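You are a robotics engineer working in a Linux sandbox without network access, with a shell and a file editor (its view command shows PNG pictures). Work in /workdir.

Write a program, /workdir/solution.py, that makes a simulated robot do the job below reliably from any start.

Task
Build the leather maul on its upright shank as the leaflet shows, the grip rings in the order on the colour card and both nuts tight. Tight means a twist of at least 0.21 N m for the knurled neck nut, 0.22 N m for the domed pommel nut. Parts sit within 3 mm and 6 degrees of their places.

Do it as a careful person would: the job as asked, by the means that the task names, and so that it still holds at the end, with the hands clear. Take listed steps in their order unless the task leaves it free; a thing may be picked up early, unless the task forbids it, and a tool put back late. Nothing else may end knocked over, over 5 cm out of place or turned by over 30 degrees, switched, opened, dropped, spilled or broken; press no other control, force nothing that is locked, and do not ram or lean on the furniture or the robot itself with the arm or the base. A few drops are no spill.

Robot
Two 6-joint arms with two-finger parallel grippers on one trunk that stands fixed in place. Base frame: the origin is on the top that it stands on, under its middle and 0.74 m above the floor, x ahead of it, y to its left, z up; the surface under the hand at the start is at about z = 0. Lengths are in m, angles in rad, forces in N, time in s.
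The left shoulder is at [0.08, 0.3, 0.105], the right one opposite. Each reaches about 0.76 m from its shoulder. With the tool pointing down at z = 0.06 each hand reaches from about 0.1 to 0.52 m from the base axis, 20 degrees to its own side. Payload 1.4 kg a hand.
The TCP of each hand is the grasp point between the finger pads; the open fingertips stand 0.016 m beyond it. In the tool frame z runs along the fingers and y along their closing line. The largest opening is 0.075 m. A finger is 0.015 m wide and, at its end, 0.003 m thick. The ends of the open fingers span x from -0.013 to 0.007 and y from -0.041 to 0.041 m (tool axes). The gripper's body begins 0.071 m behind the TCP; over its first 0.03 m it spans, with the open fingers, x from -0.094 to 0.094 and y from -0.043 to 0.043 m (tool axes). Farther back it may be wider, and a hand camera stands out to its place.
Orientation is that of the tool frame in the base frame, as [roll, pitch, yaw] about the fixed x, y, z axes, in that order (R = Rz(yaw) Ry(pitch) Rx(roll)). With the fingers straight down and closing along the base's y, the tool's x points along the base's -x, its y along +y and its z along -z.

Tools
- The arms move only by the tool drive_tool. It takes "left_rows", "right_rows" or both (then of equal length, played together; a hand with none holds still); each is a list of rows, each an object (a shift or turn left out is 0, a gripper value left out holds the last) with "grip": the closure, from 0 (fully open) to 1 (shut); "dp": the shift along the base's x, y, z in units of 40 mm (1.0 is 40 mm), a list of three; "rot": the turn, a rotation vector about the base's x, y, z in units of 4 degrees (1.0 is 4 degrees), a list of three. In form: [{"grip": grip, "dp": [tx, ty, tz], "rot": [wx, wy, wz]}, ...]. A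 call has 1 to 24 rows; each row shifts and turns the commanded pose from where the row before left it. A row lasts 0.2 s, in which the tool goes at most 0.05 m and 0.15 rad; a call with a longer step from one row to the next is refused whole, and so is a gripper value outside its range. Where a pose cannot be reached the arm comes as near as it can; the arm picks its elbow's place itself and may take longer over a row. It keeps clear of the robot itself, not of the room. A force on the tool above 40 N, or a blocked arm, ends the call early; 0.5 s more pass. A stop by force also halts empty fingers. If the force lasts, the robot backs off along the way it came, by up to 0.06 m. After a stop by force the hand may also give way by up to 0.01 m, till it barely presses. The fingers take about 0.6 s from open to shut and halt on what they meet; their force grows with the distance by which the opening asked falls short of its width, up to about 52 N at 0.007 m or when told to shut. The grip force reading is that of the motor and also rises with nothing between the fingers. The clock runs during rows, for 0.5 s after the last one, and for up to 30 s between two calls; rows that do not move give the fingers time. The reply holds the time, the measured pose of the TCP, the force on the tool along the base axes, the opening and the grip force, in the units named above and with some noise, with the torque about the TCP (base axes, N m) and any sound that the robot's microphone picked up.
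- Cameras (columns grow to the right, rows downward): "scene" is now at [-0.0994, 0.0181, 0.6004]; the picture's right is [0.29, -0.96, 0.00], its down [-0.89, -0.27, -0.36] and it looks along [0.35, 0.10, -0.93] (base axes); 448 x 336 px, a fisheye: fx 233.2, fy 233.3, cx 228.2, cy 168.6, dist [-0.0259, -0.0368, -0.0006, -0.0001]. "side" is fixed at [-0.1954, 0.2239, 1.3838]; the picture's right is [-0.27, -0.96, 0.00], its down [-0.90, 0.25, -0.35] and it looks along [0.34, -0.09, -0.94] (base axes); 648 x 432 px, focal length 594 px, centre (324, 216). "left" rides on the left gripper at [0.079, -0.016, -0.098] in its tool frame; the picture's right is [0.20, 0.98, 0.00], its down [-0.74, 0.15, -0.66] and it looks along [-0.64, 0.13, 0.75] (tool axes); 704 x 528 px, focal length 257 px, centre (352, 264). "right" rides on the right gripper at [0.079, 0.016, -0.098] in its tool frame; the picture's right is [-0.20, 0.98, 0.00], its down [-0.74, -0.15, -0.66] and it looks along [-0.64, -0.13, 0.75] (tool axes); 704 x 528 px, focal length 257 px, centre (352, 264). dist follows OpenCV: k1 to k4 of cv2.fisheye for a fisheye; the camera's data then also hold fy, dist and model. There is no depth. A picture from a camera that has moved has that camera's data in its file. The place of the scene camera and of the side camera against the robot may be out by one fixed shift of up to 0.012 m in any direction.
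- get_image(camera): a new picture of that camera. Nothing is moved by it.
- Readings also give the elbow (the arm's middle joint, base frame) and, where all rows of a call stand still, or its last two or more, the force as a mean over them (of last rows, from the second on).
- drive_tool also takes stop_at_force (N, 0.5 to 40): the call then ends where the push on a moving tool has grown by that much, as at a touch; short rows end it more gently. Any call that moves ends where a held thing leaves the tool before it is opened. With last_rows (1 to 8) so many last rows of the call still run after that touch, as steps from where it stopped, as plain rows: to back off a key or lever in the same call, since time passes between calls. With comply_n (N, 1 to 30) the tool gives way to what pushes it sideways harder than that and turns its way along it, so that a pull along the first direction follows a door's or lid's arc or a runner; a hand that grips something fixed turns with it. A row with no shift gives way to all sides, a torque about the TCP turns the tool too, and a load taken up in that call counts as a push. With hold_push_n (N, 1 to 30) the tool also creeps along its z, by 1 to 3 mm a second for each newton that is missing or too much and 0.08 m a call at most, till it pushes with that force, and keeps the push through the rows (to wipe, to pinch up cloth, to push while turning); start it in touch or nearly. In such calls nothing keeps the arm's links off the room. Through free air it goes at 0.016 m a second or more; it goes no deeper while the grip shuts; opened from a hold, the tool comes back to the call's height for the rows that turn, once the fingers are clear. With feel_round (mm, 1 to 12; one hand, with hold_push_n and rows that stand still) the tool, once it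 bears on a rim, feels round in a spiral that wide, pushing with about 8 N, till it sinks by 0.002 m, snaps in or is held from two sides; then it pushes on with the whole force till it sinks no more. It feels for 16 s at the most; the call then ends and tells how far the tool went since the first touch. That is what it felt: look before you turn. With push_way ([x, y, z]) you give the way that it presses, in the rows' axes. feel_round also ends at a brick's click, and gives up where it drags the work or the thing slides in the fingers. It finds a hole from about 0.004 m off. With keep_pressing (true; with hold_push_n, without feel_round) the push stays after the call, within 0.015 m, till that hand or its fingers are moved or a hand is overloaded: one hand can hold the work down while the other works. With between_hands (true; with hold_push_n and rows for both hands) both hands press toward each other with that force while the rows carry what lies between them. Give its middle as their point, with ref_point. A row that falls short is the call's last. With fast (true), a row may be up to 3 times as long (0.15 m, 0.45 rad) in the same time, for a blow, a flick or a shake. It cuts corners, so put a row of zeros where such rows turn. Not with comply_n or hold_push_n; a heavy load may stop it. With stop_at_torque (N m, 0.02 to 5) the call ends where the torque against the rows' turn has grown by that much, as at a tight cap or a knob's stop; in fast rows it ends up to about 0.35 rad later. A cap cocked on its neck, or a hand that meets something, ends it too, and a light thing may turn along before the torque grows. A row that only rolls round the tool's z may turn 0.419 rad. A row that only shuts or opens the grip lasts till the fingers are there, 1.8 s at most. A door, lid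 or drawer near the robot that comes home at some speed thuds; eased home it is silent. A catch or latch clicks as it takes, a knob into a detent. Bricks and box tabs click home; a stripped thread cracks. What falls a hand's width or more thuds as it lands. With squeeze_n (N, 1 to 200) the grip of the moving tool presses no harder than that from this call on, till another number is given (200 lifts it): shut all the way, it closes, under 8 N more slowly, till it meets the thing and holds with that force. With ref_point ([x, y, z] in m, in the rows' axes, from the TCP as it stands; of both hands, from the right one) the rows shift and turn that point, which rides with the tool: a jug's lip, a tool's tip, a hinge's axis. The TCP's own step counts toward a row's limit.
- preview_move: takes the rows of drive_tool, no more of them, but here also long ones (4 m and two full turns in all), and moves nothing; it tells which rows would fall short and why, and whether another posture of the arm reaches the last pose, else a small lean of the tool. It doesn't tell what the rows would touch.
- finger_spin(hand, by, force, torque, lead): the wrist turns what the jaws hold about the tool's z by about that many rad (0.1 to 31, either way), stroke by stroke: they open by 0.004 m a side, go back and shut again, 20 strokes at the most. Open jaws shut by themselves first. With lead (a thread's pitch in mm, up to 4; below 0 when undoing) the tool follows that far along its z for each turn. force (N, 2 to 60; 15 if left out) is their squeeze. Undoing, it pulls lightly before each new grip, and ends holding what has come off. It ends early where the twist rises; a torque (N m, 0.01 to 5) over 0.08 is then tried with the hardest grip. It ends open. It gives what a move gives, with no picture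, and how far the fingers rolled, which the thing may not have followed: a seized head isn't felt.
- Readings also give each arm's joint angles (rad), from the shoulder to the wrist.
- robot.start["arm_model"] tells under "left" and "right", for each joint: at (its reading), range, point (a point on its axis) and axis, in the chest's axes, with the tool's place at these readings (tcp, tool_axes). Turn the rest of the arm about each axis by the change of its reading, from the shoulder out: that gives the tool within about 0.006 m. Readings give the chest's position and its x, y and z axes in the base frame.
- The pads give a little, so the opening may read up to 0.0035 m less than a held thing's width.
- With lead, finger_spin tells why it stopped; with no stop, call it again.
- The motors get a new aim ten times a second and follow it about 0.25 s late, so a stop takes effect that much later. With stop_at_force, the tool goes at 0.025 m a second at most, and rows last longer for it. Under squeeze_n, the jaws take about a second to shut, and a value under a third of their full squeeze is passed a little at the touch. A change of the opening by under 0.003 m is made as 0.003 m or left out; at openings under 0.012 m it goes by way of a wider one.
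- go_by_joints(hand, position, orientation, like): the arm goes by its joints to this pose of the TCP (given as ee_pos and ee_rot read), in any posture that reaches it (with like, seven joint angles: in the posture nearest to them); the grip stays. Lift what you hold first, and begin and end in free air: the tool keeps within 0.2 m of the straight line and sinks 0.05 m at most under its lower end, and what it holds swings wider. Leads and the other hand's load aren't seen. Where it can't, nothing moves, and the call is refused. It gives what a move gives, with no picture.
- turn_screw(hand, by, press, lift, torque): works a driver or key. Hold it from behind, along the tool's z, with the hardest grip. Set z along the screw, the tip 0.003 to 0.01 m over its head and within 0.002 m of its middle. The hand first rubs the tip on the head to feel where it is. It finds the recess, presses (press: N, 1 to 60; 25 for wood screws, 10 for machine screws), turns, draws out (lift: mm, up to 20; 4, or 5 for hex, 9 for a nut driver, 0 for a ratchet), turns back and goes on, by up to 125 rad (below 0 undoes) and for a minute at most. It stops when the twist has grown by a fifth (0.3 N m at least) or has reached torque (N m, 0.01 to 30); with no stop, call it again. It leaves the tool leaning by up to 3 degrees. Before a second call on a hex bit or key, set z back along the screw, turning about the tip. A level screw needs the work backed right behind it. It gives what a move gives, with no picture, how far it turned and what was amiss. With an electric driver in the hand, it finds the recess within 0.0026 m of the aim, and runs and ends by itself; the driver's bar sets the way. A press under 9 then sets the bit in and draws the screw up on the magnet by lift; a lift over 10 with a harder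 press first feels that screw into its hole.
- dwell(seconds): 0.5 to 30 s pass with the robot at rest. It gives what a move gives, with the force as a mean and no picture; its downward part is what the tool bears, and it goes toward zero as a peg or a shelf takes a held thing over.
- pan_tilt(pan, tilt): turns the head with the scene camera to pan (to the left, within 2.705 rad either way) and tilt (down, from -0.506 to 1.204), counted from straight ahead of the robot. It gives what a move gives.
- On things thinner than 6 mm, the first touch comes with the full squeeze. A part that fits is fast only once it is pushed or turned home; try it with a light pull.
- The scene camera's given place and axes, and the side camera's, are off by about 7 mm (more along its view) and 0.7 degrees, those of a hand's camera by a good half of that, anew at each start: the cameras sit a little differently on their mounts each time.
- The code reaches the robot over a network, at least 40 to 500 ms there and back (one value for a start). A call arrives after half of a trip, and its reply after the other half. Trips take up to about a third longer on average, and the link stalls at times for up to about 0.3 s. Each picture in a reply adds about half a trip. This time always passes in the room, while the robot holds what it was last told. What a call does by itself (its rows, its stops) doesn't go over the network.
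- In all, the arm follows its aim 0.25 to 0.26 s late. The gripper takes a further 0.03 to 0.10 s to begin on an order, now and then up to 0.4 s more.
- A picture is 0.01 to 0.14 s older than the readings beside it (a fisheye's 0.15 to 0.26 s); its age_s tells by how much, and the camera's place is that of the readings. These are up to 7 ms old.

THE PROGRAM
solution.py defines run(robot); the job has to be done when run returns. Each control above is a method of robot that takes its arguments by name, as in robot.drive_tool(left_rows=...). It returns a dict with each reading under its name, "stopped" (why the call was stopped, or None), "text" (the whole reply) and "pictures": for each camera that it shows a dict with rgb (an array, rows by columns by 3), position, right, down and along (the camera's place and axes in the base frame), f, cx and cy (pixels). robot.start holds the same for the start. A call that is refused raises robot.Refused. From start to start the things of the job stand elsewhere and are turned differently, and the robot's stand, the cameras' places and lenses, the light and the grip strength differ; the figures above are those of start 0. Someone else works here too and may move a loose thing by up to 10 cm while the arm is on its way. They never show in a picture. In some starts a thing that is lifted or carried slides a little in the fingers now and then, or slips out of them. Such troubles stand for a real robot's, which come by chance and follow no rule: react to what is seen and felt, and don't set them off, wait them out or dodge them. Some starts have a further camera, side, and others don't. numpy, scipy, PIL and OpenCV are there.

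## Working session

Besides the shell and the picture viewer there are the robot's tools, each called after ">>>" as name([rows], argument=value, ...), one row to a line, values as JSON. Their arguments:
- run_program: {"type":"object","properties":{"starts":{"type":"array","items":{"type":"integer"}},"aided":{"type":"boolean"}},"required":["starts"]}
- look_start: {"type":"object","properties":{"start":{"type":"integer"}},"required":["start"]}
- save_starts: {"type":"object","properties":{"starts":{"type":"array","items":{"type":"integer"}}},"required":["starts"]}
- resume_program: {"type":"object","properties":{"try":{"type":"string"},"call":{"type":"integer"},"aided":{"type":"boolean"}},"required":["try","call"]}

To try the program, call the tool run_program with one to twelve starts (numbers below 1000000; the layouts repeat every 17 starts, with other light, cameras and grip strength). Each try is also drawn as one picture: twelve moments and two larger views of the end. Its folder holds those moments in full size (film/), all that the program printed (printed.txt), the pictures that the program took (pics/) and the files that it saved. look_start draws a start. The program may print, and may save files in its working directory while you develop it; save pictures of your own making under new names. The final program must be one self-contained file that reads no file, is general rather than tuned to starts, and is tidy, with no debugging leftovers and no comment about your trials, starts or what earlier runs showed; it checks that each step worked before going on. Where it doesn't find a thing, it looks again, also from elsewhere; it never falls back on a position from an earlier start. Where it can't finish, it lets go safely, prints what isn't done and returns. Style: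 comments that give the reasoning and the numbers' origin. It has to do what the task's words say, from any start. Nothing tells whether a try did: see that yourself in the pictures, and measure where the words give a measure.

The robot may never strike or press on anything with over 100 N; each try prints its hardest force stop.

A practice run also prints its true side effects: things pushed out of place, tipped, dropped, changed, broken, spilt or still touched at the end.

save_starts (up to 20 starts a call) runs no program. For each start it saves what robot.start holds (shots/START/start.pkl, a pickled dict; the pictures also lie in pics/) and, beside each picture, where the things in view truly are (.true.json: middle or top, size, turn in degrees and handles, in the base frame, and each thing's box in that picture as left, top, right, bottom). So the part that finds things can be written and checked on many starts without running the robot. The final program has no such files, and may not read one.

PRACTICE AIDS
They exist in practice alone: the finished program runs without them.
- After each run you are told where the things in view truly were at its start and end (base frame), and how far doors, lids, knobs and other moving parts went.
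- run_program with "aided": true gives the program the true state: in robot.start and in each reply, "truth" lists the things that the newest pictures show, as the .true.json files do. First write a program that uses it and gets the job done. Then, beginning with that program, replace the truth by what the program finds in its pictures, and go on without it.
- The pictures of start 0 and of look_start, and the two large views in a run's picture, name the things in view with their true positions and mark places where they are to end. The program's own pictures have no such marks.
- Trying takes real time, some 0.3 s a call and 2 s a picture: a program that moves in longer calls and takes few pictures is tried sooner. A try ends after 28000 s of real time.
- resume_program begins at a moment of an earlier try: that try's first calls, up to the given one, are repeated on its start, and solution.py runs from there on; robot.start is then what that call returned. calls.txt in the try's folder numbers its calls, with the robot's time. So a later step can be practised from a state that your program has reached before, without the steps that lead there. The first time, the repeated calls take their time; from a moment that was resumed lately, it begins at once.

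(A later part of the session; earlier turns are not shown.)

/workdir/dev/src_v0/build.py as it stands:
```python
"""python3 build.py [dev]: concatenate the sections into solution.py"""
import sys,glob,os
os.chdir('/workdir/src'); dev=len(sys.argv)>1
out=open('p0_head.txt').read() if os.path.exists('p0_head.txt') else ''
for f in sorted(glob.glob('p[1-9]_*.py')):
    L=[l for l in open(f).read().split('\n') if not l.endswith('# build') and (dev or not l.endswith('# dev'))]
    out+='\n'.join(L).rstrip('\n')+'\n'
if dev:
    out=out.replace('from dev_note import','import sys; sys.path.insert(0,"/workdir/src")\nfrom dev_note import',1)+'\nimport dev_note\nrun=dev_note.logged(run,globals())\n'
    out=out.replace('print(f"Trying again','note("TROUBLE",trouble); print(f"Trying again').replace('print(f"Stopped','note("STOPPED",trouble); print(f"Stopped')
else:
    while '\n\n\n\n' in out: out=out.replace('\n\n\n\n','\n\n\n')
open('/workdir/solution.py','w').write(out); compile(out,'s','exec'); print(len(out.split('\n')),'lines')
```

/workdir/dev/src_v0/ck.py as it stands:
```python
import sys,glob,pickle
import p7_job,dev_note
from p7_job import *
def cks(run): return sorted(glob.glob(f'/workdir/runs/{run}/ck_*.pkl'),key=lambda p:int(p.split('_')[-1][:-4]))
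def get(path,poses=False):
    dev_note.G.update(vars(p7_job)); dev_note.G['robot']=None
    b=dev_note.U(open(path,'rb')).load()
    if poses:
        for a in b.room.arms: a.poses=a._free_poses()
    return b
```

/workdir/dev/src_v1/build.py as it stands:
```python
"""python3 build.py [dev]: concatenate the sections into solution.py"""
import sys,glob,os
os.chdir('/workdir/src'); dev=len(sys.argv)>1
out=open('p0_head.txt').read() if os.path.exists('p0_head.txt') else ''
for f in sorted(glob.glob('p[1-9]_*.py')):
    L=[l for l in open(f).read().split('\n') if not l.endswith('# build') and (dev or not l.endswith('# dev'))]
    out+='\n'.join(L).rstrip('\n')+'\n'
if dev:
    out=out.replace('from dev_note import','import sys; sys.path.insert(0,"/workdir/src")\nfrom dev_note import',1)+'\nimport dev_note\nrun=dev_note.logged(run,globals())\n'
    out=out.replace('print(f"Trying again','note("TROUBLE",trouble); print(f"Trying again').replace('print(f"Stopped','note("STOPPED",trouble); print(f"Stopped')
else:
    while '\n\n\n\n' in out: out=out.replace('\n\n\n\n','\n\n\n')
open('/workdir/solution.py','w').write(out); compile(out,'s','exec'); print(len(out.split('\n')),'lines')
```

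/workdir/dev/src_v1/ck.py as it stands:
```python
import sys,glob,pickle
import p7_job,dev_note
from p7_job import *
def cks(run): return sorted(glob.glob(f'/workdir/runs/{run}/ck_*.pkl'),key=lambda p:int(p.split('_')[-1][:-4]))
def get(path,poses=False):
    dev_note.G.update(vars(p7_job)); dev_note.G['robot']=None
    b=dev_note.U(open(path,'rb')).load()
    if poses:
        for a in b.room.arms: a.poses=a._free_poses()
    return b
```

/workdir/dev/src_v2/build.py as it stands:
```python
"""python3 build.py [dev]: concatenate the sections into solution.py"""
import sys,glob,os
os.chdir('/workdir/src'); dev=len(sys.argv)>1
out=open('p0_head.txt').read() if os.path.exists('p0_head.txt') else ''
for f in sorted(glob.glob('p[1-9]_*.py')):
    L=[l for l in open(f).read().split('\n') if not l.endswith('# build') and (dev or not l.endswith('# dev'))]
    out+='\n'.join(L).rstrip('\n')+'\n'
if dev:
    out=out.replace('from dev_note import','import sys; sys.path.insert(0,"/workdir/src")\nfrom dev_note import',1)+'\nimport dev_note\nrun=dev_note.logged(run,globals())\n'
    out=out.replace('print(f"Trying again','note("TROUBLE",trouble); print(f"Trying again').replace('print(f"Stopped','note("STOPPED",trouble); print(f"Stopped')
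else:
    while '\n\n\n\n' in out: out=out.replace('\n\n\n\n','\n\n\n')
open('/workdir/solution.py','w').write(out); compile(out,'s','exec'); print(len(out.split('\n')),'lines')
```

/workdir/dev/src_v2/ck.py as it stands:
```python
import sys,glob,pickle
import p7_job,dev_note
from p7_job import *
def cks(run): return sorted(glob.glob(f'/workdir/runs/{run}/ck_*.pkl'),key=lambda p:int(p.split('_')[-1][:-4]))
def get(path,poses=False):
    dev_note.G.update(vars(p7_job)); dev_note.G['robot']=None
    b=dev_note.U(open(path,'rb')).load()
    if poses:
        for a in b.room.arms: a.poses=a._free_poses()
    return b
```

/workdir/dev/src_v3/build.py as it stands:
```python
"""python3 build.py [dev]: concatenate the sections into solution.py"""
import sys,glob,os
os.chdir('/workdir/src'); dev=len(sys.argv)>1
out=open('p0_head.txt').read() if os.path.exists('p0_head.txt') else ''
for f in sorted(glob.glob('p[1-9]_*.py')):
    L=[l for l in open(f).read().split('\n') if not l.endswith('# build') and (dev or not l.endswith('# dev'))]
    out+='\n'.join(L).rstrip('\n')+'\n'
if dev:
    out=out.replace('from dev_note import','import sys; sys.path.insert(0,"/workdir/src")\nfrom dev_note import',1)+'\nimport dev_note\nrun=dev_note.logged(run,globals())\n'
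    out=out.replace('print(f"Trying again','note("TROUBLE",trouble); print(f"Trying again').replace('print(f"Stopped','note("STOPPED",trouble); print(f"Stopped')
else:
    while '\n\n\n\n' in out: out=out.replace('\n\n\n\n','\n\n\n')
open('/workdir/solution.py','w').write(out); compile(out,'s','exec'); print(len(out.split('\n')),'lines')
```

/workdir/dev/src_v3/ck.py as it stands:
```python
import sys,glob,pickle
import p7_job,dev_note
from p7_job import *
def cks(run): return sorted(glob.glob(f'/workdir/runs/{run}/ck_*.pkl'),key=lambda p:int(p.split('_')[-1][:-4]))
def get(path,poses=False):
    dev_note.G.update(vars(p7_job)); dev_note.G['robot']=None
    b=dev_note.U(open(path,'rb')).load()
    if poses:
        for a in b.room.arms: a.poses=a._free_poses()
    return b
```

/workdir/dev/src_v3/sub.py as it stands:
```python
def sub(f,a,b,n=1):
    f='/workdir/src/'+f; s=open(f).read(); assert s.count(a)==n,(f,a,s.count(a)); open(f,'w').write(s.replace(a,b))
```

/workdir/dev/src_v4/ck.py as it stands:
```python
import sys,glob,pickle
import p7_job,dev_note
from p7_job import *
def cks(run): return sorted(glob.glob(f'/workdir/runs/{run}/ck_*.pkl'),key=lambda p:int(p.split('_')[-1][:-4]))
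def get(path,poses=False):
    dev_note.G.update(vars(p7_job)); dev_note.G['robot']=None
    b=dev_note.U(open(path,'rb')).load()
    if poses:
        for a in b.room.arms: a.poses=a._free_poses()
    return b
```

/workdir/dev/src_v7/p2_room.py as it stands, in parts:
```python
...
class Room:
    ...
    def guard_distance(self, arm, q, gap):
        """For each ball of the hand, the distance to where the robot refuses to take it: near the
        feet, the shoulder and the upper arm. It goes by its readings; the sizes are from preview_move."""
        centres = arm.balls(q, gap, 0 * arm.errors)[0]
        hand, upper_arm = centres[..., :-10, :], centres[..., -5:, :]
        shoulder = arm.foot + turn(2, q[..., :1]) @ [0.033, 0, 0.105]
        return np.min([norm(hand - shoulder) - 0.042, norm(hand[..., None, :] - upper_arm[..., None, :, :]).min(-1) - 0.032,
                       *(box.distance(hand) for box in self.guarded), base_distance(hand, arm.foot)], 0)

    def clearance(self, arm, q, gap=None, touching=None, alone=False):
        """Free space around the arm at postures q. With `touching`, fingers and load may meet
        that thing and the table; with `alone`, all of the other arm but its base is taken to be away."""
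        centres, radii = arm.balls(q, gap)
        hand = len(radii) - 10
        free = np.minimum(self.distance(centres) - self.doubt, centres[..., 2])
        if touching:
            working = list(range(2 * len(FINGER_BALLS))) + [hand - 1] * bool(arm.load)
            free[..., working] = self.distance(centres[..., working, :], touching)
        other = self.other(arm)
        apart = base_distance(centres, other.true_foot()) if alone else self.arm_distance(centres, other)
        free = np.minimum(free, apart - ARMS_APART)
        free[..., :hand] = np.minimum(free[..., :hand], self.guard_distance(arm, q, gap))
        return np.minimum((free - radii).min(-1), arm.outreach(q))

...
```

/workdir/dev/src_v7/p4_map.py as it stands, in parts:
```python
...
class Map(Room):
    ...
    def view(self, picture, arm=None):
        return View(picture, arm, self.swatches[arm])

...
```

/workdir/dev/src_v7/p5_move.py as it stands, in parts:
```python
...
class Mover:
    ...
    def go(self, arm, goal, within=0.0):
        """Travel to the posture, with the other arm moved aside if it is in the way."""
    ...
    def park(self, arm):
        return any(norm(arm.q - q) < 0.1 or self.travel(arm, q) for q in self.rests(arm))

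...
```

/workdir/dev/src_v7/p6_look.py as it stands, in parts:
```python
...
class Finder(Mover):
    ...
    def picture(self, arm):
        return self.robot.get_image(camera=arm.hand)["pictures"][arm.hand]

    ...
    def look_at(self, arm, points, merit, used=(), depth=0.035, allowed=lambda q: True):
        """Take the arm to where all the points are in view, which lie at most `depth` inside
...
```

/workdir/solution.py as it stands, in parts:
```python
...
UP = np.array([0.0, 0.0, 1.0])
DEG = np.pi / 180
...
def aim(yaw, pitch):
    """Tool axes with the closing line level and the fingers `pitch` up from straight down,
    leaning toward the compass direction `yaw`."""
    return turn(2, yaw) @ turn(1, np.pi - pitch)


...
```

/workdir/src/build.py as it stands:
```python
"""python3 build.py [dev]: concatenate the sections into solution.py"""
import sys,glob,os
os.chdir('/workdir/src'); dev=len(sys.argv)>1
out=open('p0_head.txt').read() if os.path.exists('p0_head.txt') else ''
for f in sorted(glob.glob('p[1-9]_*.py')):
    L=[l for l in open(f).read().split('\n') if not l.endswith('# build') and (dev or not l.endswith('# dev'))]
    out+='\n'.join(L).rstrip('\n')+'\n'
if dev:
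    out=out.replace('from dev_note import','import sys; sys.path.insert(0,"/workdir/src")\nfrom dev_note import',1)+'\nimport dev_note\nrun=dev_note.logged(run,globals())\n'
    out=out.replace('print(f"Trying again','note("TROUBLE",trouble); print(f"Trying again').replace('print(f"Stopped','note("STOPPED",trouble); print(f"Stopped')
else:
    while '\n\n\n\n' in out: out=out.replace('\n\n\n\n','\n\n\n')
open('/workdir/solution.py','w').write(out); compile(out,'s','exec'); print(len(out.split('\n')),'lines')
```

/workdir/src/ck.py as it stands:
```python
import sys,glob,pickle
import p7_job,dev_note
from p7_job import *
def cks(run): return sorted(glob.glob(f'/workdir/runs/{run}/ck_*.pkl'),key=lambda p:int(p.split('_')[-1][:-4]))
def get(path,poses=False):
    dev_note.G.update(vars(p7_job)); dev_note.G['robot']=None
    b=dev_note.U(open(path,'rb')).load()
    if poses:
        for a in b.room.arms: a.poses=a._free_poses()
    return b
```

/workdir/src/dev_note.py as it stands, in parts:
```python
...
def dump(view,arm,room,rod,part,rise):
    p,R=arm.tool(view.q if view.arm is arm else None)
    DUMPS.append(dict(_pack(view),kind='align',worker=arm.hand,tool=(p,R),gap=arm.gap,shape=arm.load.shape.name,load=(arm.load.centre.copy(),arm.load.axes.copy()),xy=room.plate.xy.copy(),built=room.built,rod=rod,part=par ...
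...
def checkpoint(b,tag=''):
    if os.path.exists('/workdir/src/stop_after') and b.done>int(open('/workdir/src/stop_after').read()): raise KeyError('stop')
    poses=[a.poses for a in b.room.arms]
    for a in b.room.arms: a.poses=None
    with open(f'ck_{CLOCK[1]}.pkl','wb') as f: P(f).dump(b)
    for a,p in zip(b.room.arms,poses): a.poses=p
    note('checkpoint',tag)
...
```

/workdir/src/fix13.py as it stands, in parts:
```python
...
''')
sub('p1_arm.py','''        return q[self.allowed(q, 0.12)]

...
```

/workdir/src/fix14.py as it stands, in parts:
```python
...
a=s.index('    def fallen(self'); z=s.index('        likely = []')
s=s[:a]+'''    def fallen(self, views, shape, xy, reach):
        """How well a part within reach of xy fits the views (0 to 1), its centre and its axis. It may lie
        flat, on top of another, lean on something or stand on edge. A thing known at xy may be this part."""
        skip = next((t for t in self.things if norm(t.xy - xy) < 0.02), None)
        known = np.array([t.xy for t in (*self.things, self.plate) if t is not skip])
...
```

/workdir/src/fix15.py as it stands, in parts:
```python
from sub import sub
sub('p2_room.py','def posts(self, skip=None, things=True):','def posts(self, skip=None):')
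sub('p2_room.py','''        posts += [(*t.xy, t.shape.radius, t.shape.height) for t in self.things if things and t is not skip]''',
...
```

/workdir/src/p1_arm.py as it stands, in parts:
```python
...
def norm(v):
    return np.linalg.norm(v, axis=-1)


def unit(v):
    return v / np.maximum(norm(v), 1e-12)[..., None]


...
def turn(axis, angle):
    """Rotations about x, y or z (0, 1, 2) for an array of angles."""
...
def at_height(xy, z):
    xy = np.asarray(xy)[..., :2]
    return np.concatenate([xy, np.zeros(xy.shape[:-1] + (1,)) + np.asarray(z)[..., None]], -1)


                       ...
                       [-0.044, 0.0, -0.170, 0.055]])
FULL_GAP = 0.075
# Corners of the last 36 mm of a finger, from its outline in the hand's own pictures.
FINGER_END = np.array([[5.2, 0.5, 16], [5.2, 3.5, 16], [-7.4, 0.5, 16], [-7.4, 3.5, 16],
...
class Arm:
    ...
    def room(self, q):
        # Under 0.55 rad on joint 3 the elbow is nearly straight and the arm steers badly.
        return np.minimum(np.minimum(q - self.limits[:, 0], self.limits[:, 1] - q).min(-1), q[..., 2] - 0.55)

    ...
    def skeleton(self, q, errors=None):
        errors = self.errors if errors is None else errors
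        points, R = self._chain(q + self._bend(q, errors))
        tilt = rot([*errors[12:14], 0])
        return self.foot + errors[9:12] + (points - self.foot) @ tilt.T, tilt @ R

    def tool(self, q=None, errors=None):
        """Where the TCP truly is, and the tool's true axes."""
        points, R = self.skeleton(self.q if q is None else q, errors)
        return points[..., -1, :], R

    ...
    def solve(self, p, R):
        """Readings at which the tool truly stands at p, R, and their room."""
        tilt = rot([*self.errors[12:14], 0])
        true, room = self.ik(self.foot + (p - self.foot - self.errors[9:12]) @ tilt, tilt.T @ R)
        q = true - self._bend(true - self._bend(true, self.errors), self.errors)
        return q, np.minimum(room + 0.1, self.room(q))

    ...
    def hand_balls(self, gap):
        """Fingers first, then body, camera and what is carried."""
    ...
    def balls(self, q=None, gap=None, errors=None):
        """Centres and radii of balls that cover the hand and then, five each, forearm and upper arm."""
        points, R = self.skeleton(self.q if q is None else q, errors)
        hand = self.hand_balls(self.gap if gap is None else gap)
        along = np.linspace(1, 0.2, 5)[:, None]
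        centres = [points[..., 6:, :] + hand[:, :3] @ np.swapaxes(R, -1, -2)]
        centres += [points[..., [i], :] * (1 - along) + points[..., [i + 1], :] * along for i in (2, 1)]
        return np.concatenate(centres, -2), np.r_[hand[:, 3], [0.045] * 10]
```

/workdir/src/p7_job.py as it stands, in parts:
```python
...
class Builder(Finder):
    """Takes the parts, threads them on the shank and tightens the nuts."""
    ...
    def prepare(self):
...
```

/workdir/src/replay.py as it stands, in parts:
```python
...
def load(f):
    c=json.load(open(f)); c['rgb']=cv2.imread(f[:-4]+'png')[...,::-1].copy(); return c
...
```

```bash
cd /workdir/src; export OMP_NUM_THREADS=1; rm -f flip stop_after; sed -n 1,75p p3_see.py; cat resume.py | head -20
```

```text
from p2_room import *  # build


# ---------------------------------------------------------------------------- pictures

def contrast(a, b):
    """Difference of two tones. Brightness counts half, since shadows and glare change it too."""
    d = a - b
    return norm(d - 0.5 * d.mean(-1, keepdims=True))


def chroma(tone):
    return tone - tone.mean(-1, keepdims=True)


def sample(image, uv):
    """The image's values at an array of places. OpenCV wants them as a block of short rows."""
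    count = uv.size // 2
    block = np.zeros((count // 1024 + 1, 1024, 2), np.float32)
    block.reshape(-1, 2)[:count] = uv.reshape(-1, 2)
    values = cv2.remap(image, block, None, cv2.INTER_LINEAR, borderMode=cv2.BORDER_REPLICATE)
    return values.reshape(-1, *image.shape[2:])[:count].reshape(uv.shape[:-1] + image.shape[2:])


class View:
    """A picture and the place it was taken from.

    Tones are logarithms of the pixel values, so their differences do not depend on the
    light's strength or the camera's colour cast. `table` tells how much each pixel has the
    table's colour. The cameras differ in that colour as much as green does from grey, so the
    first guess comes from `swatches`, which this camera's first pictures of the table fill.
    """

    def __init__(self, picture, arm, swatches):
        self.tone = np.log(cv2.GaussianBlur(picture["rgb"].astype(np.float32), (0, 0), 0.7) + 8)
        self.size = np.array(self.tone.shape[1::-1])
        self.f = np.array([picture["f"], picture.get("fy", picture["f"])])
        self.centre = np.array([picture["cx"], picture["cy"]]) - 0.5
        self.fisheye = picture.get("dist")
        self.p, self.R = picture_pose(picture)
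        self.arm = arm
        if arm:
            R = self.R @ arm.eye_axes.T
            self.q = arm.ik(self.p - R @ arm.eye, R)[0]
            self.p, self.R = arm.camera(self.q)
        self._find_table(swatches)

    def _find_table(self, swatches):
        colours = chroma(self.tone)
        if len(swatches) < 3000:
            ahead = at_height(grid(np.linspace(0.1, 0.45, 35), np.linspace(-0.4, 0.4, 80)), 0)
            framed = self.arm.frames(self.q, ahead)[0] if self.arm else abs(ahead[:, 1]) < 0.25
            swatches.extend(sample(colours, self.project(ahead[framed])))
        some = colours[::4, ::4].reshape(-1, 3)
        colour = np.median(swatches or some, 0)
        for width in (0.10, 0.07, 0.05):
            near = norm(some - colour) < width
            colour = np.median(some[near], 0) if near.sum() > 50 else colour
        # Glare pales the table to about half of its colour; deep shade strengthens it a little.
        share = np.clip(colours @ colour / (colour @ colour + 1e-6), 0.55, 1.3)
        self.table = np.exp(-0.5 * (norm(colours - share[..., None] * colour) / 0.045) ** 2).astype(np.float32)
        self.table_colour = colour
        # Paper has no more colour than warm light gives it, and is not much darker than the table even in shade.
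        level = self.tone.mean(-1)
        level -= np.average(level, weights=self.table ** 4 + 1e-9)
        self.paper = (1 - self.table) * np.exp(-(norm(colours) / 0.32) ** 4) * np.clip(2 + 4 * level, 0, 1)
        self.paper = self.paper.astype(np.float32)

    def project(self, points):
        d = (points - self.p) @ self.R
        if self.fisheye is None:
            return self.centre + self.f * d[..., :2] / np.maximum(d[..., 2:], 1e-3)
        angle = np.arctan2(norm(d[..., :2]), d[..., 2])[..., None]
        bent = angle * np.polyval([*self.fisheye[::-1], 1], np.minimum(angle, 1.1) ** 2)
        return self.centre + self.f * unit(d[..., :2]) * bent
b=Builder(robot); b.prepare(); checkpoint(b,'prepared')
room=b.room
for k in range(3):
  for thing in list(room.things):
    if thing in room.things and thing.shape is not HEAD and thing.sightings and b.direct_plan(thing,thing.xy)[0]<.15:
        index=[i for i in range(14) if thing in room.choices(i)]
        b.find(0,b.lost_at)
        try:
            print('relay',thing.xy,b.relay(thing,.1))
        except Trouble as t:
            print('T',t); checkpoint(b,'trouble')
            try: b.recover()
            except Trouble as t: print('T2',t); checkpoint(b,'trouble2')
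```

```bash
cd /workdir/src; cat > resume.py <<'E'
import pickle
b=Builder(robot); b.prepare(); room=b.room; L,Rr=room.arms; out=[]
for xy,z,yaw,pitch in (((.24,.2),.16,-20,0),((.26,.2),.2,-30,35),((.22,.16),.12,-80,30)):
    b.park(Rr); b.go(L,L.solve(at_height(np.array(xy),z),aim(yaw*DEG,pitch*DEG))[0]); used=[]
    P,R=L.skeleton(L.q); fwd=turn(2,L.q[0])[:,0]
    pts=np.array([P[3],P[4],P[4]+.05*fwd])
    for want in (turn(2,L.q[0])[:,1], -fwd, unit(turn(2,L.q[0])[:,1]-fwd)):
        merit=lambda ray: np.exp(-((norm(ray)-.3)/.15)**2)*np.exp(4*(unit(ray)@want))
        if b.look_at(Rr,pts,merit,used,.13):
            used.append(Rr.q); pic=b.picture(Rr); v=room.view(pic,Rr)
            out.append(dict(rgb=pic['rgb'],p=v.p,R=v.R,f=v.f,c=v.centre,q=L.q,errors=L.errors,gap=L.gap))
pickle.dump(out,open('wrist.pkl','wb')); checkpoint(b,'end'); print(len(out))
E
touch force_resume; python3 build.py dev
```

```text
2335 lines
```

>>> run_program(starts=[213], aided=true)

```text
start 213: the program ran to its end; ended at 149 s after 72 calls; force stops 0; side effects: none; picture: runs/053_start213/film.png
truly, at the start (base frame, m): maul head middle [0.387, -0.168, 0.03], turned -8.0 degrees; wide brass washer middle [0.226, 0.26, 0.004], turned -120.0 degrees; leather grip ring middle [0.448, -0.382, 0.005], turned 78.0 degrees; leather grip ring middle [0.446, 0.135, 0.005], turned 10.0 degrees; leather grip ring middle [0.407, 0.017, 0.005], turned 156.0 degrees; leather grip ring middle [0.41, -0.065, 0.005], turned -147.0 degrees; leather grip ring middle [0.368, 0.195, 0.005], turned 118.0 degrees; leather grip ring middle [0.456, -0.247, 0.005], turned 153.0 degrees; leather grip ring middle [0.135, 0.007, 0.005], turned 22.0 degrees; leather grip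 ring middle [0.27, -0.125, 0.005], turned 166.0 degrees; leather grip ring middle [0.235, 0.171, 0.005], turned 148.0 degrees; small brass washer middle [0.294, 0.119, 0.004], turned 20.0 degrees; knurled neck nut middle [0.368, -0.295, 0.007], turned 108.0 degrees; domed pommel nut middle [0.143, -0.079, 0.011], turned -36.0 degrees; colour card middle [0.482, 0.279, 0.068], turned -102.0 degrees; leaflet middle [0.599, -0.24, 0.133], turned -90.0 degrees
truly, at the end (base frame, m): maul head middle [0.387, -0.168, 0.03], turned -8.0 degrees; wide brass washer middle [0.226, 0.26, 0.004], turned -120.0 degrees; leather grip ring middle [0.448, -0.382, 0.005], turned 78.0 degrees; leather grip ring middle [0.446, 0.135, 0.005], turned 10.0 degrees; leather grip ring middle [0.407, 0.017, 0.005], turned 156.0 degrees; leather grip ring middle [0.41, -0.065, 0.005], turned -147.0 degrees; leather grip ring middle [0.368, 0.195, 0.005], turned 118.0 degrees; leather grip ring middle [0.456, -0.247, 0.005], turned 153.0 degrees; leather grip ring middle [0.135, 0.007, 0.005], turned 22.0 degrees; leather grip ring middle [0.27, -0.125, 0.005], turned 166.0 degrees; leather grip ring middle [0.235, 0.171, 0.005], turned 148.0 degrees; small brass washer middle [0.294, 0.119, 0.004], turned 20.0 degrees; knurled neck nut middle [0.368, -0.295, 0.007], turned 108.0 degrees; domed pommel nut middle [0.143, -0.079, 0.011], turned -36.0 degrees; maul shank middle [0.33, 0.01, 0.11], turned -90.0 degrees; colour card middle [0.482, 0.279, 0.068], turned -102.0 degrees
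8
end [148.5, 72] 24 68
```

```bash
cd /workdir/src; export OMP_NUM_THREADS=1; rm force_resume; cat > t61.py <<'E'
import pickle,cv2,sys
from ck import *
b=get(cks('053_start213')[-1]); L=b.room.arms[0]; V=pickle.load(open('/workdir/runs/053_start213/wrist.pkl','rb')); out=[]
for d in [V[int(k)] for k in sys.argv[1:]] or V:
    im=cv2.resize((255*(d['rgb'][...,::-1]/255.)**.6).astype(np.uint8),None,fx=2,fy=2,interpolation=cv2.INTER_CUBIC)
    L.errors=d['errors']; c,r=L.balls(d['q'],d['gap']); P=L.skeleton(d['q'])[0]
    def proj(x): l=(x-d['p'])@d['R']; return 2*(d['c']+d['f']*l[...,:2]/l[...,2:])+.5
    for x,rad in zip(c,r):
        ray=x-d['p']
        if (ray@d['R'])[2]<.06: continue
        u=unit(np.cross(ray,UP)); w=unit(np.cross(ray,u)); a=np.linspace(0,2*np.pi,40)[:,None]
        cv2.polylines(im,[proj(x+rad*(np.cos(a)*u+np.sin(a)*w)).astype(np.int32)],True,(0,255,255),1)
    cv2.polylines(im,[proj(P[1:]).astype(np.int32)],False,(0,0,255),2)
    m=proj(P[4]); s=2*d['f'][0]*.19/((P[4]-d['p'])@d['R'])[2]
    M=np.array([[200/s,0,200-m[0]*200/s],[0,200/s,200-m[1]*200/s]]); out.append(cv2.warpAffine(im,M,(400,400),flags=cv2.INTER_AREA))
n=4 if len(out)>6 else 3
while len(out)%n: out.append(0*out[0])
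cv2.imwrite('/workdir/view/a.png',np.vstack([np.hstack(out[i:i+n]) for i in range(0,len(out),n)])); print('ok')
E
python3 t61.py
```

```text
ok
```

View /workdir/view/a.png

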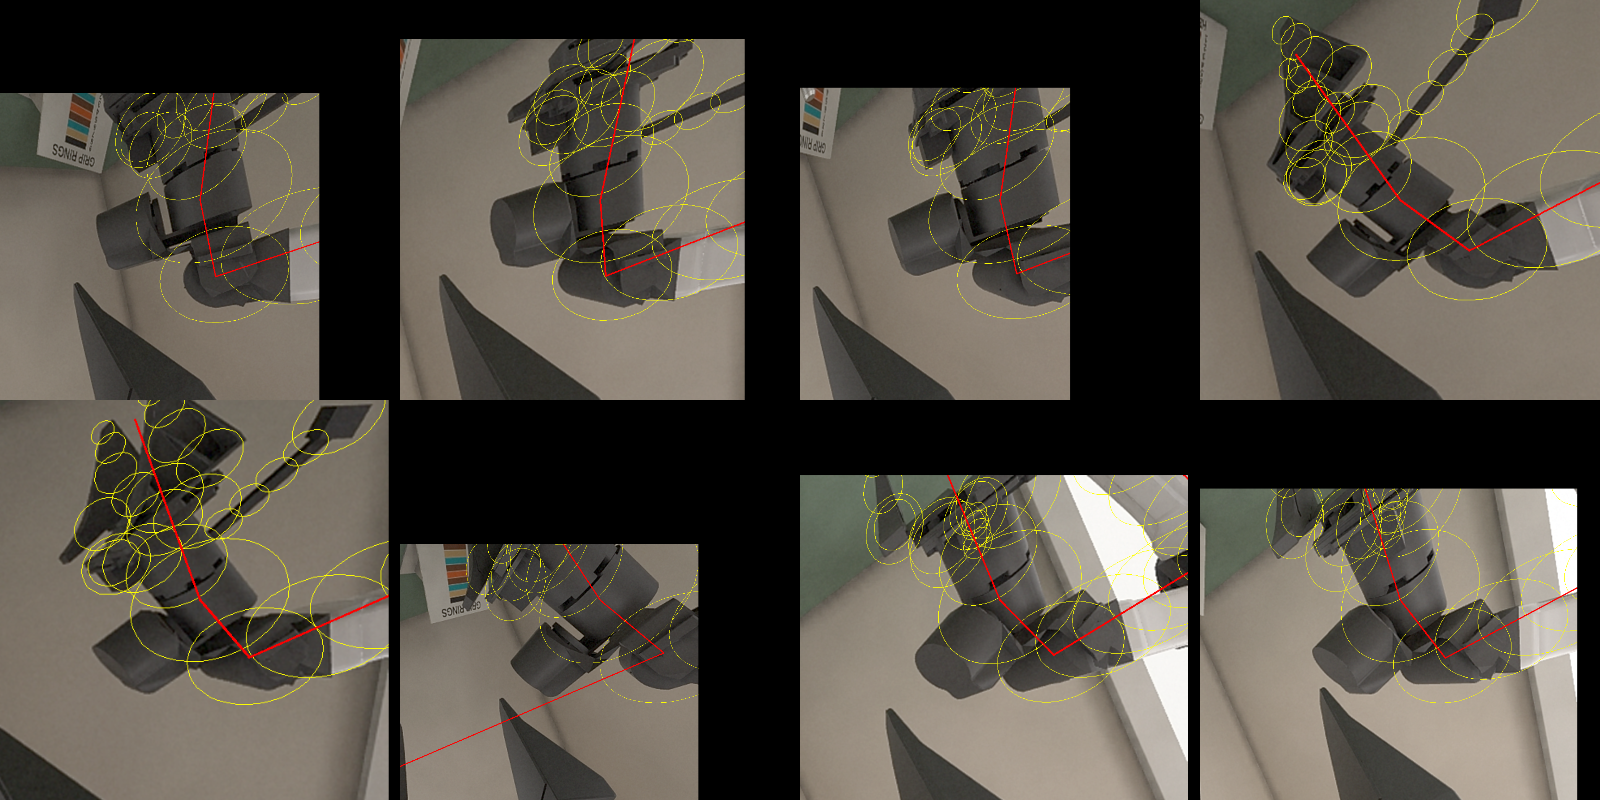

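```bash
cd /workdir/src; export OMP_NUM_THREADS=1; python3 - <<'E'
from sub import sub
sub('p1_arm.py','''        """Centres and radii of balls that cover the hand and then, five each, forearm and upper arm."""
        points, R = self.skeleton(self.q if q is None else q, errors)
        hand = self.hand_balls(self.gap if gap is None else gap)
        along = np.linspace(1, 0.2, 5)[:, None]
        centres = [points[..., 6:, :] + hand[:, :3] @ np.swapaxes(R, -1, -2)]
        centres += [points[..., [i], :] * (1 - along) + points[..., [i + 1], :] * along for i in (2, 1)]
        return np.concatenate(centres, -2), np.r_[hand[:, 3], [0.045] * 10]
''','''        """Centres and radii of balls that cover the hand and then the links."""
        q = self.q if q is None else q
        points, R = self.skeleton(q, errors)
        hand = self.hand_balls(self.gap if gap is None else gap)
        along = np.linspace(1, 0.2, 5)[:, None]
        # The motor of joint 5 stands out from the wrist along that joint's axis, to 0.088.
        motor = points[..., 4, :] + 0.065 * unit(np.cross(points[..., 4, :] - points[..., 3, :], turn(2, q[..., 0])[..., 1]))
        centres = [points[..., 6:, :] + hand[:, :3] @ np.swapaxes(R, -1, -2), motor[..., None, :]]
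        centres += [points[..., [i], :] * (1 - along) + points[..., [i + 1], :] * along for i in (2, 1)]
        return np.concatenate(centres, -2), np.r_[hand[:, 3], LINK_RADII]
''')
sub('p1_arm.py','''FULL_GAP = 0.075
''','''LINK_RADII = [0.037] + [0.045] * 10       # the wrist's motor, then five balls each on forearm and upper arm
FULL_GAP = 0.075
''')
sub('p2_room.py','centres[..., :-10, :]','centres[..., :-len(LINK_RADII), :]')
sub('p2_room.py','len(radii) - 10','len(radii) - len(LINK_RADII)')
E
grep -n "balls(" p*.py | cut -c1-170; sed -i 's/\*.19\//*.17\//; s/m=proj(P\[4\])/m=proj(P[4]*.7+.3*P[6])/; s/200/250/g; s/(400,400)/(500,500)/' t61.py; python3 t61.py 0 1 3 4 5 6
```

```text
p1_arm.py:239:    def hand_balls(self, gap):
p1_arm.py:250:    def balls(self, q=None, gap=None, errors=None):
p1_arm.py:254:        hand = self.hand_balls(self.gap if gap is None else gap)
p2_room.py:118:        centres, radii = arm.balls()
p2_room.py:125:        centres = arm.balls(q, gap, 0 * arm.errors)[0]
p2_room.py:134:        centres, radii = arm.balls(q, gap)
p5_move.py:158:        centres = self.room.other(arm).balls(postures)[0].reshape(-1, 3)
p5_move.py:159:        radii = np.tile(self.room.other(arm).balls()[1], len(postures))
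ok
```

View /workdir/view/a.png

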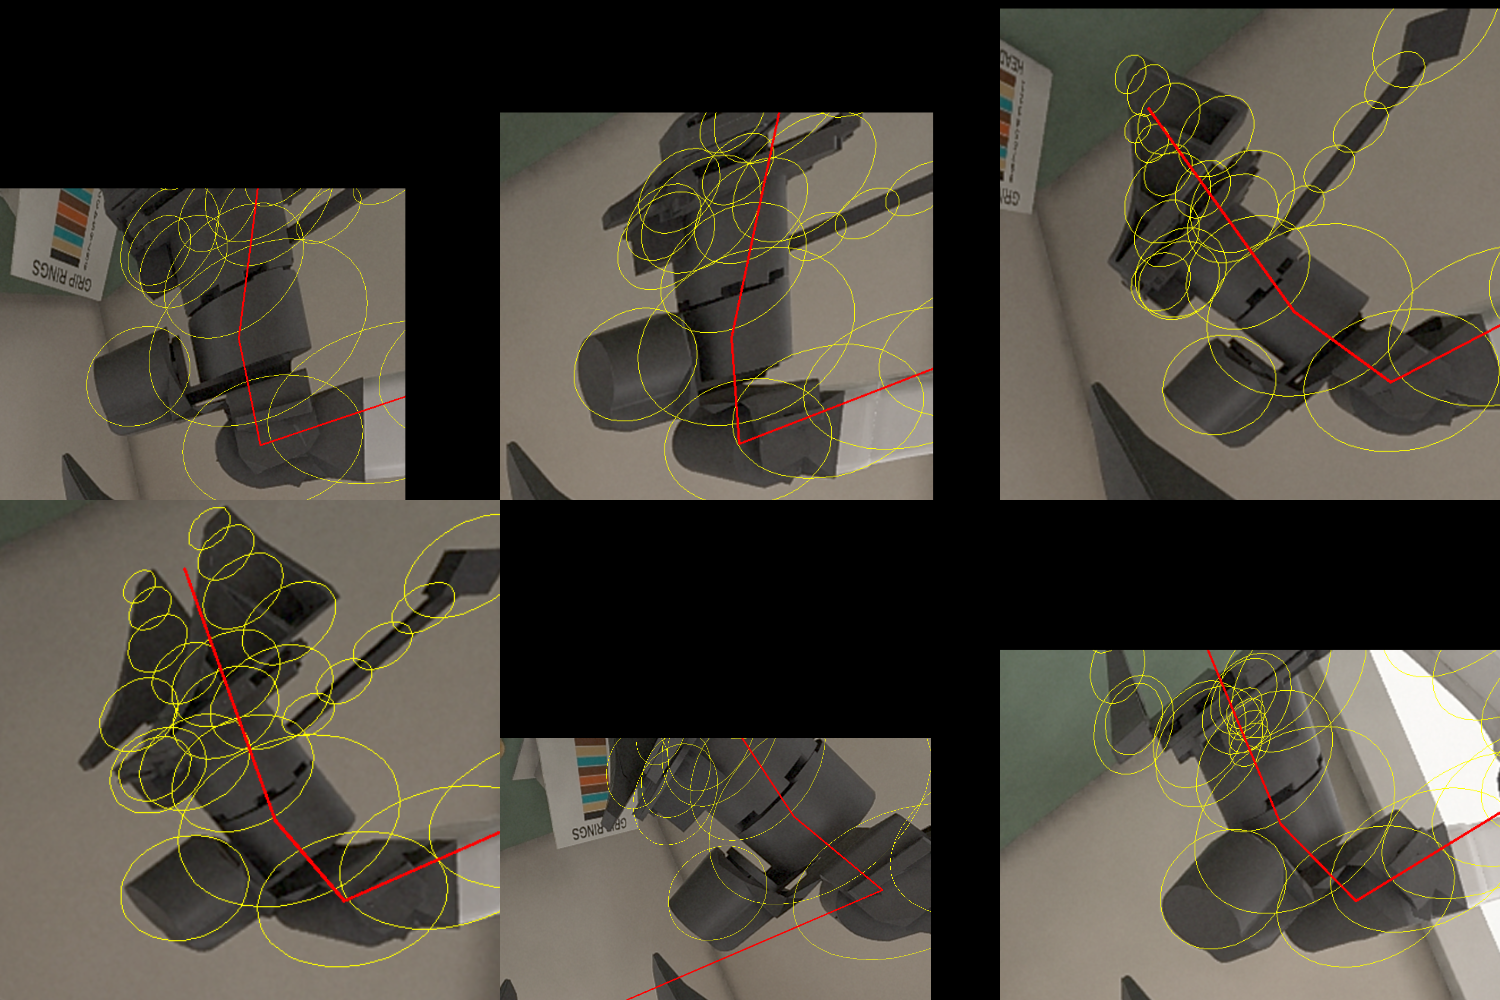

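```bash
cd /workdir/src; export OMP_NUM_THREADS=1; cat > t62.py <<'E'
import pickle,cv2,sys
from ck import *
np.set_printoptions(precision=1,suppress=True)
b=get(cks('053_start213')[-1]); L=b.room.arms[0]; V=pickle.load(open('/workdir/runs/053_start213/wrist.pkl','rb'))
def ray(k,uv):
    d=V[k]; L.errors=d['errors']; P,R=L.skeleton(d['q'])
    def proj(x): l=(x-d['p'])@d['R']; return 2*(d['c']+d['f']*l[...,:2]/l[...,2:])+.5
    m=proj(P[4]*.7+.3*P[6]); s=2*d['f'][0]*.17/((P[4]-d['p'])@d['R'])[2]
    px=((np.array(uv)-250)*s/250+m-.5)/2
    w=d['R']@np.r_[(px-d['c'])/d['f'],1]
    return (d['p']-P[6])@R, unit(w@R)
def tri(*obs):
    A=np.zeros((3,3)); y=np.zeros(3); rs=[ray(*o) for o in obs]
    for p,w in rs: M=np.eye(3)-np.outer(w,w); A+=M; y+=M@p
    x=np.linalg.solve(A,y); print(x*1e3,[round(1e3*norm(np.cross(x-p,w)),1) for p,w in rs],[w.round(2) for p,w in rs])
tri((4,(84,268)),(1,(107,226)),(3,(112,262)))
tri((4,(84,268)),(3,(112,262)))
tri((4,(338,97)),(3,(245,105)))
E
python3 t62.py
```

```text
[-90.6  45.2 -53.3] [np.float64(6.5), np.float64(10.4), np.float64(16.7)] [array([ 0.3,  0.9, -0.2]), array([0.3, 0.9, 0.2]), array([0.1, 1. , 0.2])]
[-93.6  19.  -48.7] [np.float64(10.1), np.float64(10.1)] [array([ 0.3,  0.9, -0.2]), array([0.1, 1. , 0.2])]
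[  6.6 -63.6 -62.1] [np.float64(0.4), np.float64(0.4)] [array([ 0.5,  0.8, -0.2]), array([0.3, 0.9, 0.2])]
```

```bash
cd /workdir/src; python3 - <<'E'
from sub import sub
sub('p1_arm.py','LINK_RADII = [0.037]','LINK_RADII = [0.040]')
E
cat > resume.py <<'E'
import pickle
b=Builder(robot); b.prepare(); room=b.room; L,Rr=room.arms; out=[]
for xy,z,yaw,pitch in (((.2,.1),.12,-80,50),((.2,.14),.14,-10,40),((.2,.12),.10,-120,10)):
    b.park(Rr); b.go(L,L.solve(at_height(np.array(xy),z),aim(yaw*DEG,pitch*DEG))[0]); used=[]
    p,R=L.tool(); pts=p+np.array([[-.09,.05,-.06],[-.09,-.05,-.06],[0,0,-.05]])@R.T
    for want in (R[:,0],R[:,1],-R[:,1],-R[:,2]):
        merit=lambda ray: np.exp(-((norm(ray)-.2)/.12)**2)*np.exp(5*(unit(ray)@want))*(unit(ray)@want>.6)
        if b.look_at(Rr,pts,merit,used,.13):
            used.append(Rr.q); pic=b.picture(Rr); v=room.view(pic,Rr)
            out.append(dict(rgb=pic['rgb'],p=v.p,R=v.R,f=v.f,c=v.centre,q=L.q,errors=L.errors,gap=L.gap))
pickle.dump(out,open('wrist.pkl','wb')); checkpoint(b,'end'); print(len(out))
E
touch force_resume; python3 build.py dev
```

```text
2339 lines
```

>>> run_program(starts=[213], aided=true)

```text
start 213: the program ran to its end; ended at 166 s after 77 calls; force stops 0; side effects: none; picture: runs/054_start213/film.png
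truly, at the start (base frame, m): maul head middle [0.387, -0.168, 0.03], turned -8.0 degrees; wide brass washer middle [0.226, 0.26, 0.004], turned -120.0 degrees; leather grip ring middle [0.448, -0.382, 0.005], turned 78.0 degrees; leather grip ring middle [0.446, 0.135, 0.005], turned 10.0 degrees; leather grip ring middle [0.407, 0.017, 0.005], turned 156.0 degrees; leather grip ring middle [0.41, -0.065, 0.005], turned -147.0 degrees; leather grip ring middle [0.368, 0.195, 0.005], turned 118.0 degrees; leather grip ring middle [0.456, -0.247, 0.005], turned 153.0 degrees; leather grip ring middle [0.135, 0.007, 0.005], turned 22.0 degrees; leather grip ring middle [0.27, -0.125, 0.005], turned 166.0 degrees; leather grip ring middle [0.235, 0.171, 0.005], turned 148.0 degrees; small brass washer middle [0.294, 0.119, 0.004], turned 20.0 degrees; knurled neck nut middle [0.368, -0.295, 0.007], turned 108.0 degrees; domed pommel nut middle [0.143, -0.079, 0.011], turned -36.0 degrees; colour card middle [0.482, 0.279, 0.068], turned -102.0 degrees; leaflet middle [0.599, -0.24, 0.133], turned -90.0 degrees
truly, at the end (base frame, m): maul head middle [0.387, -0.168, 0.03], turned -8.0 degrees; wide brass washer middle [0.226, 0.26, 0.004], turned -120.0 degrees; leather grip ring middle [0.448, -0.382, 0.005], turned 78.0 degrees; leather grip ring middle [0.446, 0.135, 0.005], turned 10.0 degrees; leather grip ring middle [0.407, 0.017, 0.005], turned 156.0 degrees; leather grip ring middle [0.41, -0.065, 0.005], turned -147.0 degrees; leather grip ring middle [0.368, 0.195, 0.005], turned 118.0 degrees; leather grip ring middle [0.456, -0.247, 0.005], turned 153.0 degrees; leather grip ring middle [0.135, 0.007, 0.005], turned 22.0 degrees; leather grip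 ring middle [0.27, -0.125, 0.005], turned 166.0 degrees; leather grip ring middle [0.235, 0.171, 0.005], turned 148.0 degrees; small brass washer middle [0.294, 0.119, 0.004], turned 20.0 degrees; knurled neck nut middle [0.368, -0.295, 0.007], turned 108.0 degrees; domed pommel nut middle [0.143, -0.079, 0.011], turned -36.0 degrees; maul shank middle [0.33, 0.01, 0.11], turned -90.0 degrees; leaflet middle [0.599, -0.24, 0.133], turned -90.0 degrees
7
end [165.5, 77] 23 67
```

```bash
cd /workdir/src; export OMP_NUM_THREADS=1; rm force_resume; sed -i 's/053_start213/054_start213/g' t61.py t62.py; sed -i 's/m=proj(P\[4\]\*.7+.3\*P\[6\])/m=proj(P[4]*.4+.6*P[6])/; s/\*.17\//*.13\//' t61.py t62.py; python3 t61.py
```

```text
ok
```

View /workdir/view/a.png

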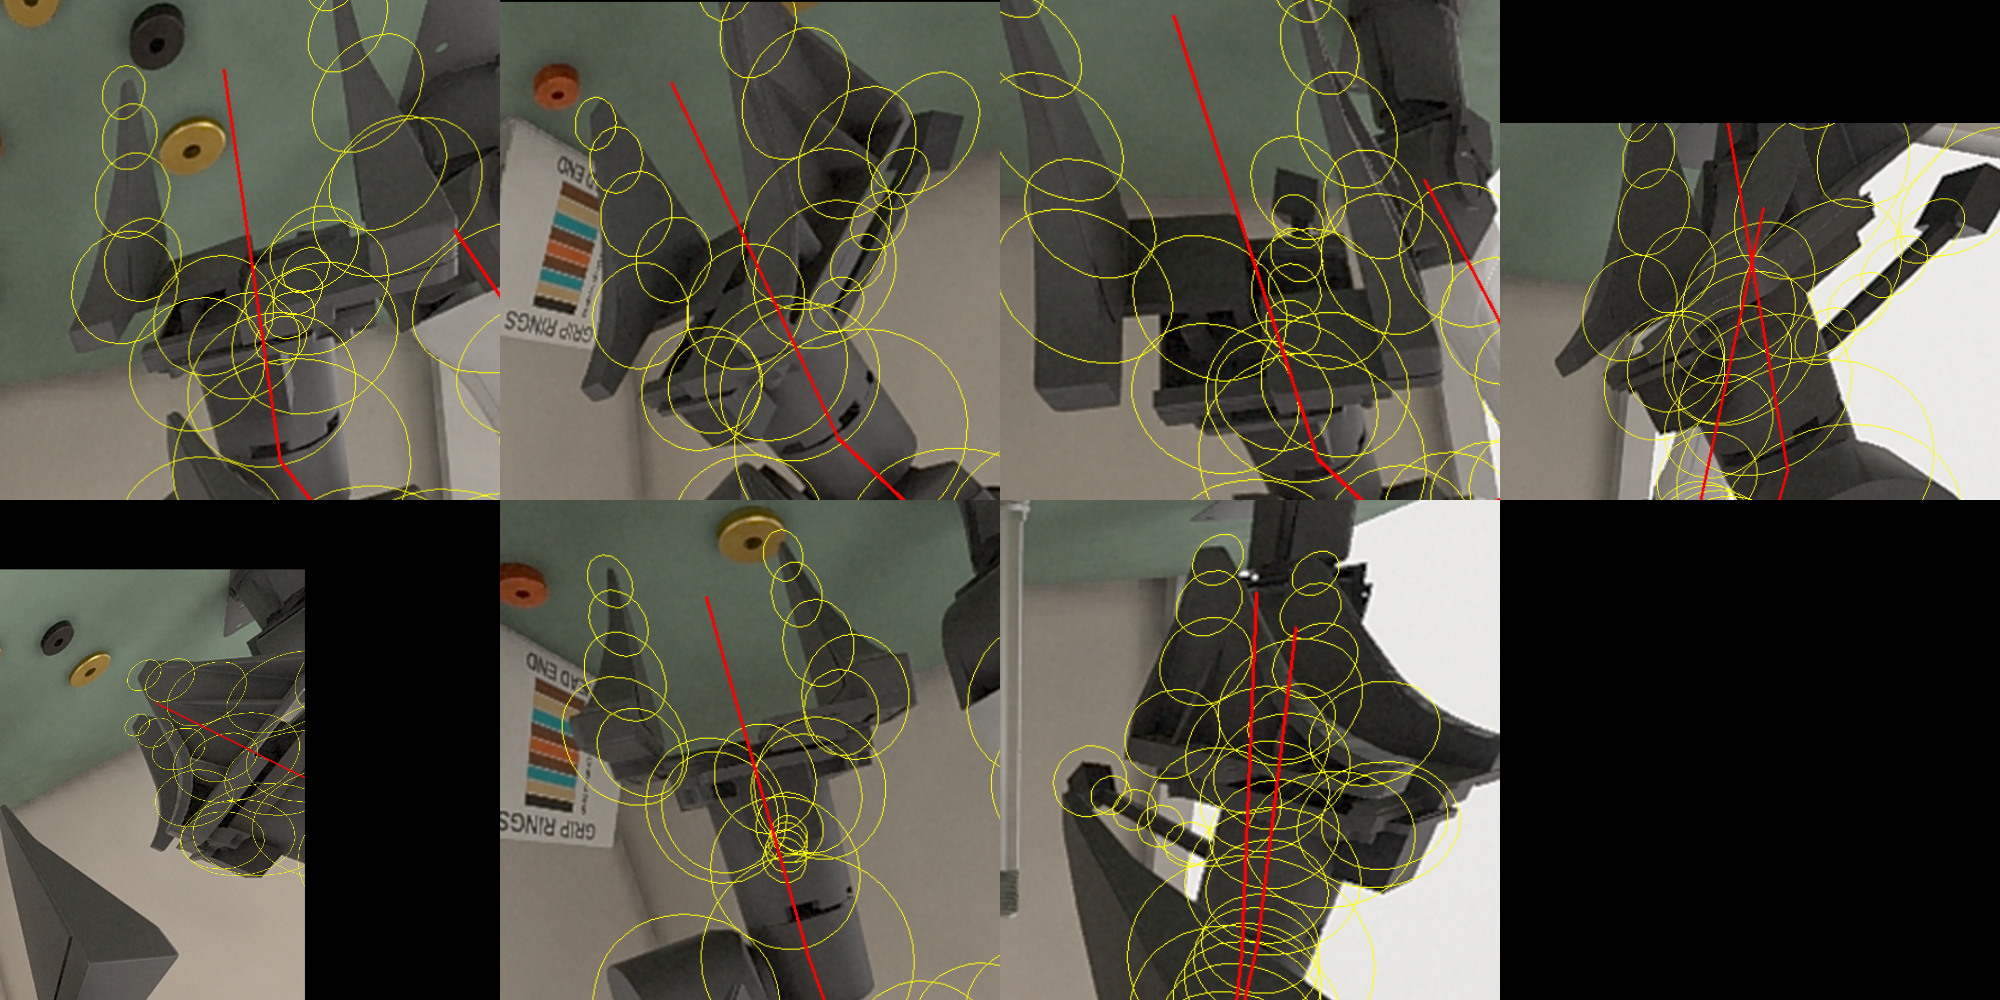

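```bash
cd /workdir/src; export OMP_NUM_THREADS=1; sed -i '/^tri(/d' t62.py; cat >> t62.py <<'E'
tri((0,(92,342)),(1,(96,391)),(2,(78,396)),(3,(66,368)))
tri((0,(75,350)),(1,(90,400)),(2,(40,410)),(3,(63,377)))
tri((0,(110,350)),(1,(108,400)),(2,(120,405)))
tri((1,(262,445)),(3,(172,432)),(6,(400,390)))
tri((1,(158,410)),(0,(145,372)),(2,(156,420)),(3,(112,395)))
E
python3 t62.py | cut -c1-120
```

```text
[-90.4  53.4 -60.2] [np.float64(1.0), np.float64(2.1), np.float64(0.4), np.float64(1.0)] [array([ 0.9,  0.4, -0.3]), arr
[-89.5  64.2 -63.6] [np.float64(2.0), np.float64(1.3), np.float64(2.4), np.float64(1.3)] [array([ 0.8,  0.4, -0.3]), arr
[-93.9  44.1 -63.5] [np.float64(1.6), np.float64(1.2), np.float64(1.2)] [array([ 0.9,  0.4, -0.3]), array([ 0.5,  0.8, -
[ -92.3   -6.8 -110.5] [np.float64(6.4), np.float64(6.8), np.float64(1.0)] [array([ 0.5,  0.7, -0.6]), array([ 0.6,  0.8
[-82.1  40.2 -84.9] [np.float64(1.7), np.float64(1.8), np.float64(1.2), np.float64(1.8)] [array([ 0.5,  0.8, -0.4]), arr
```

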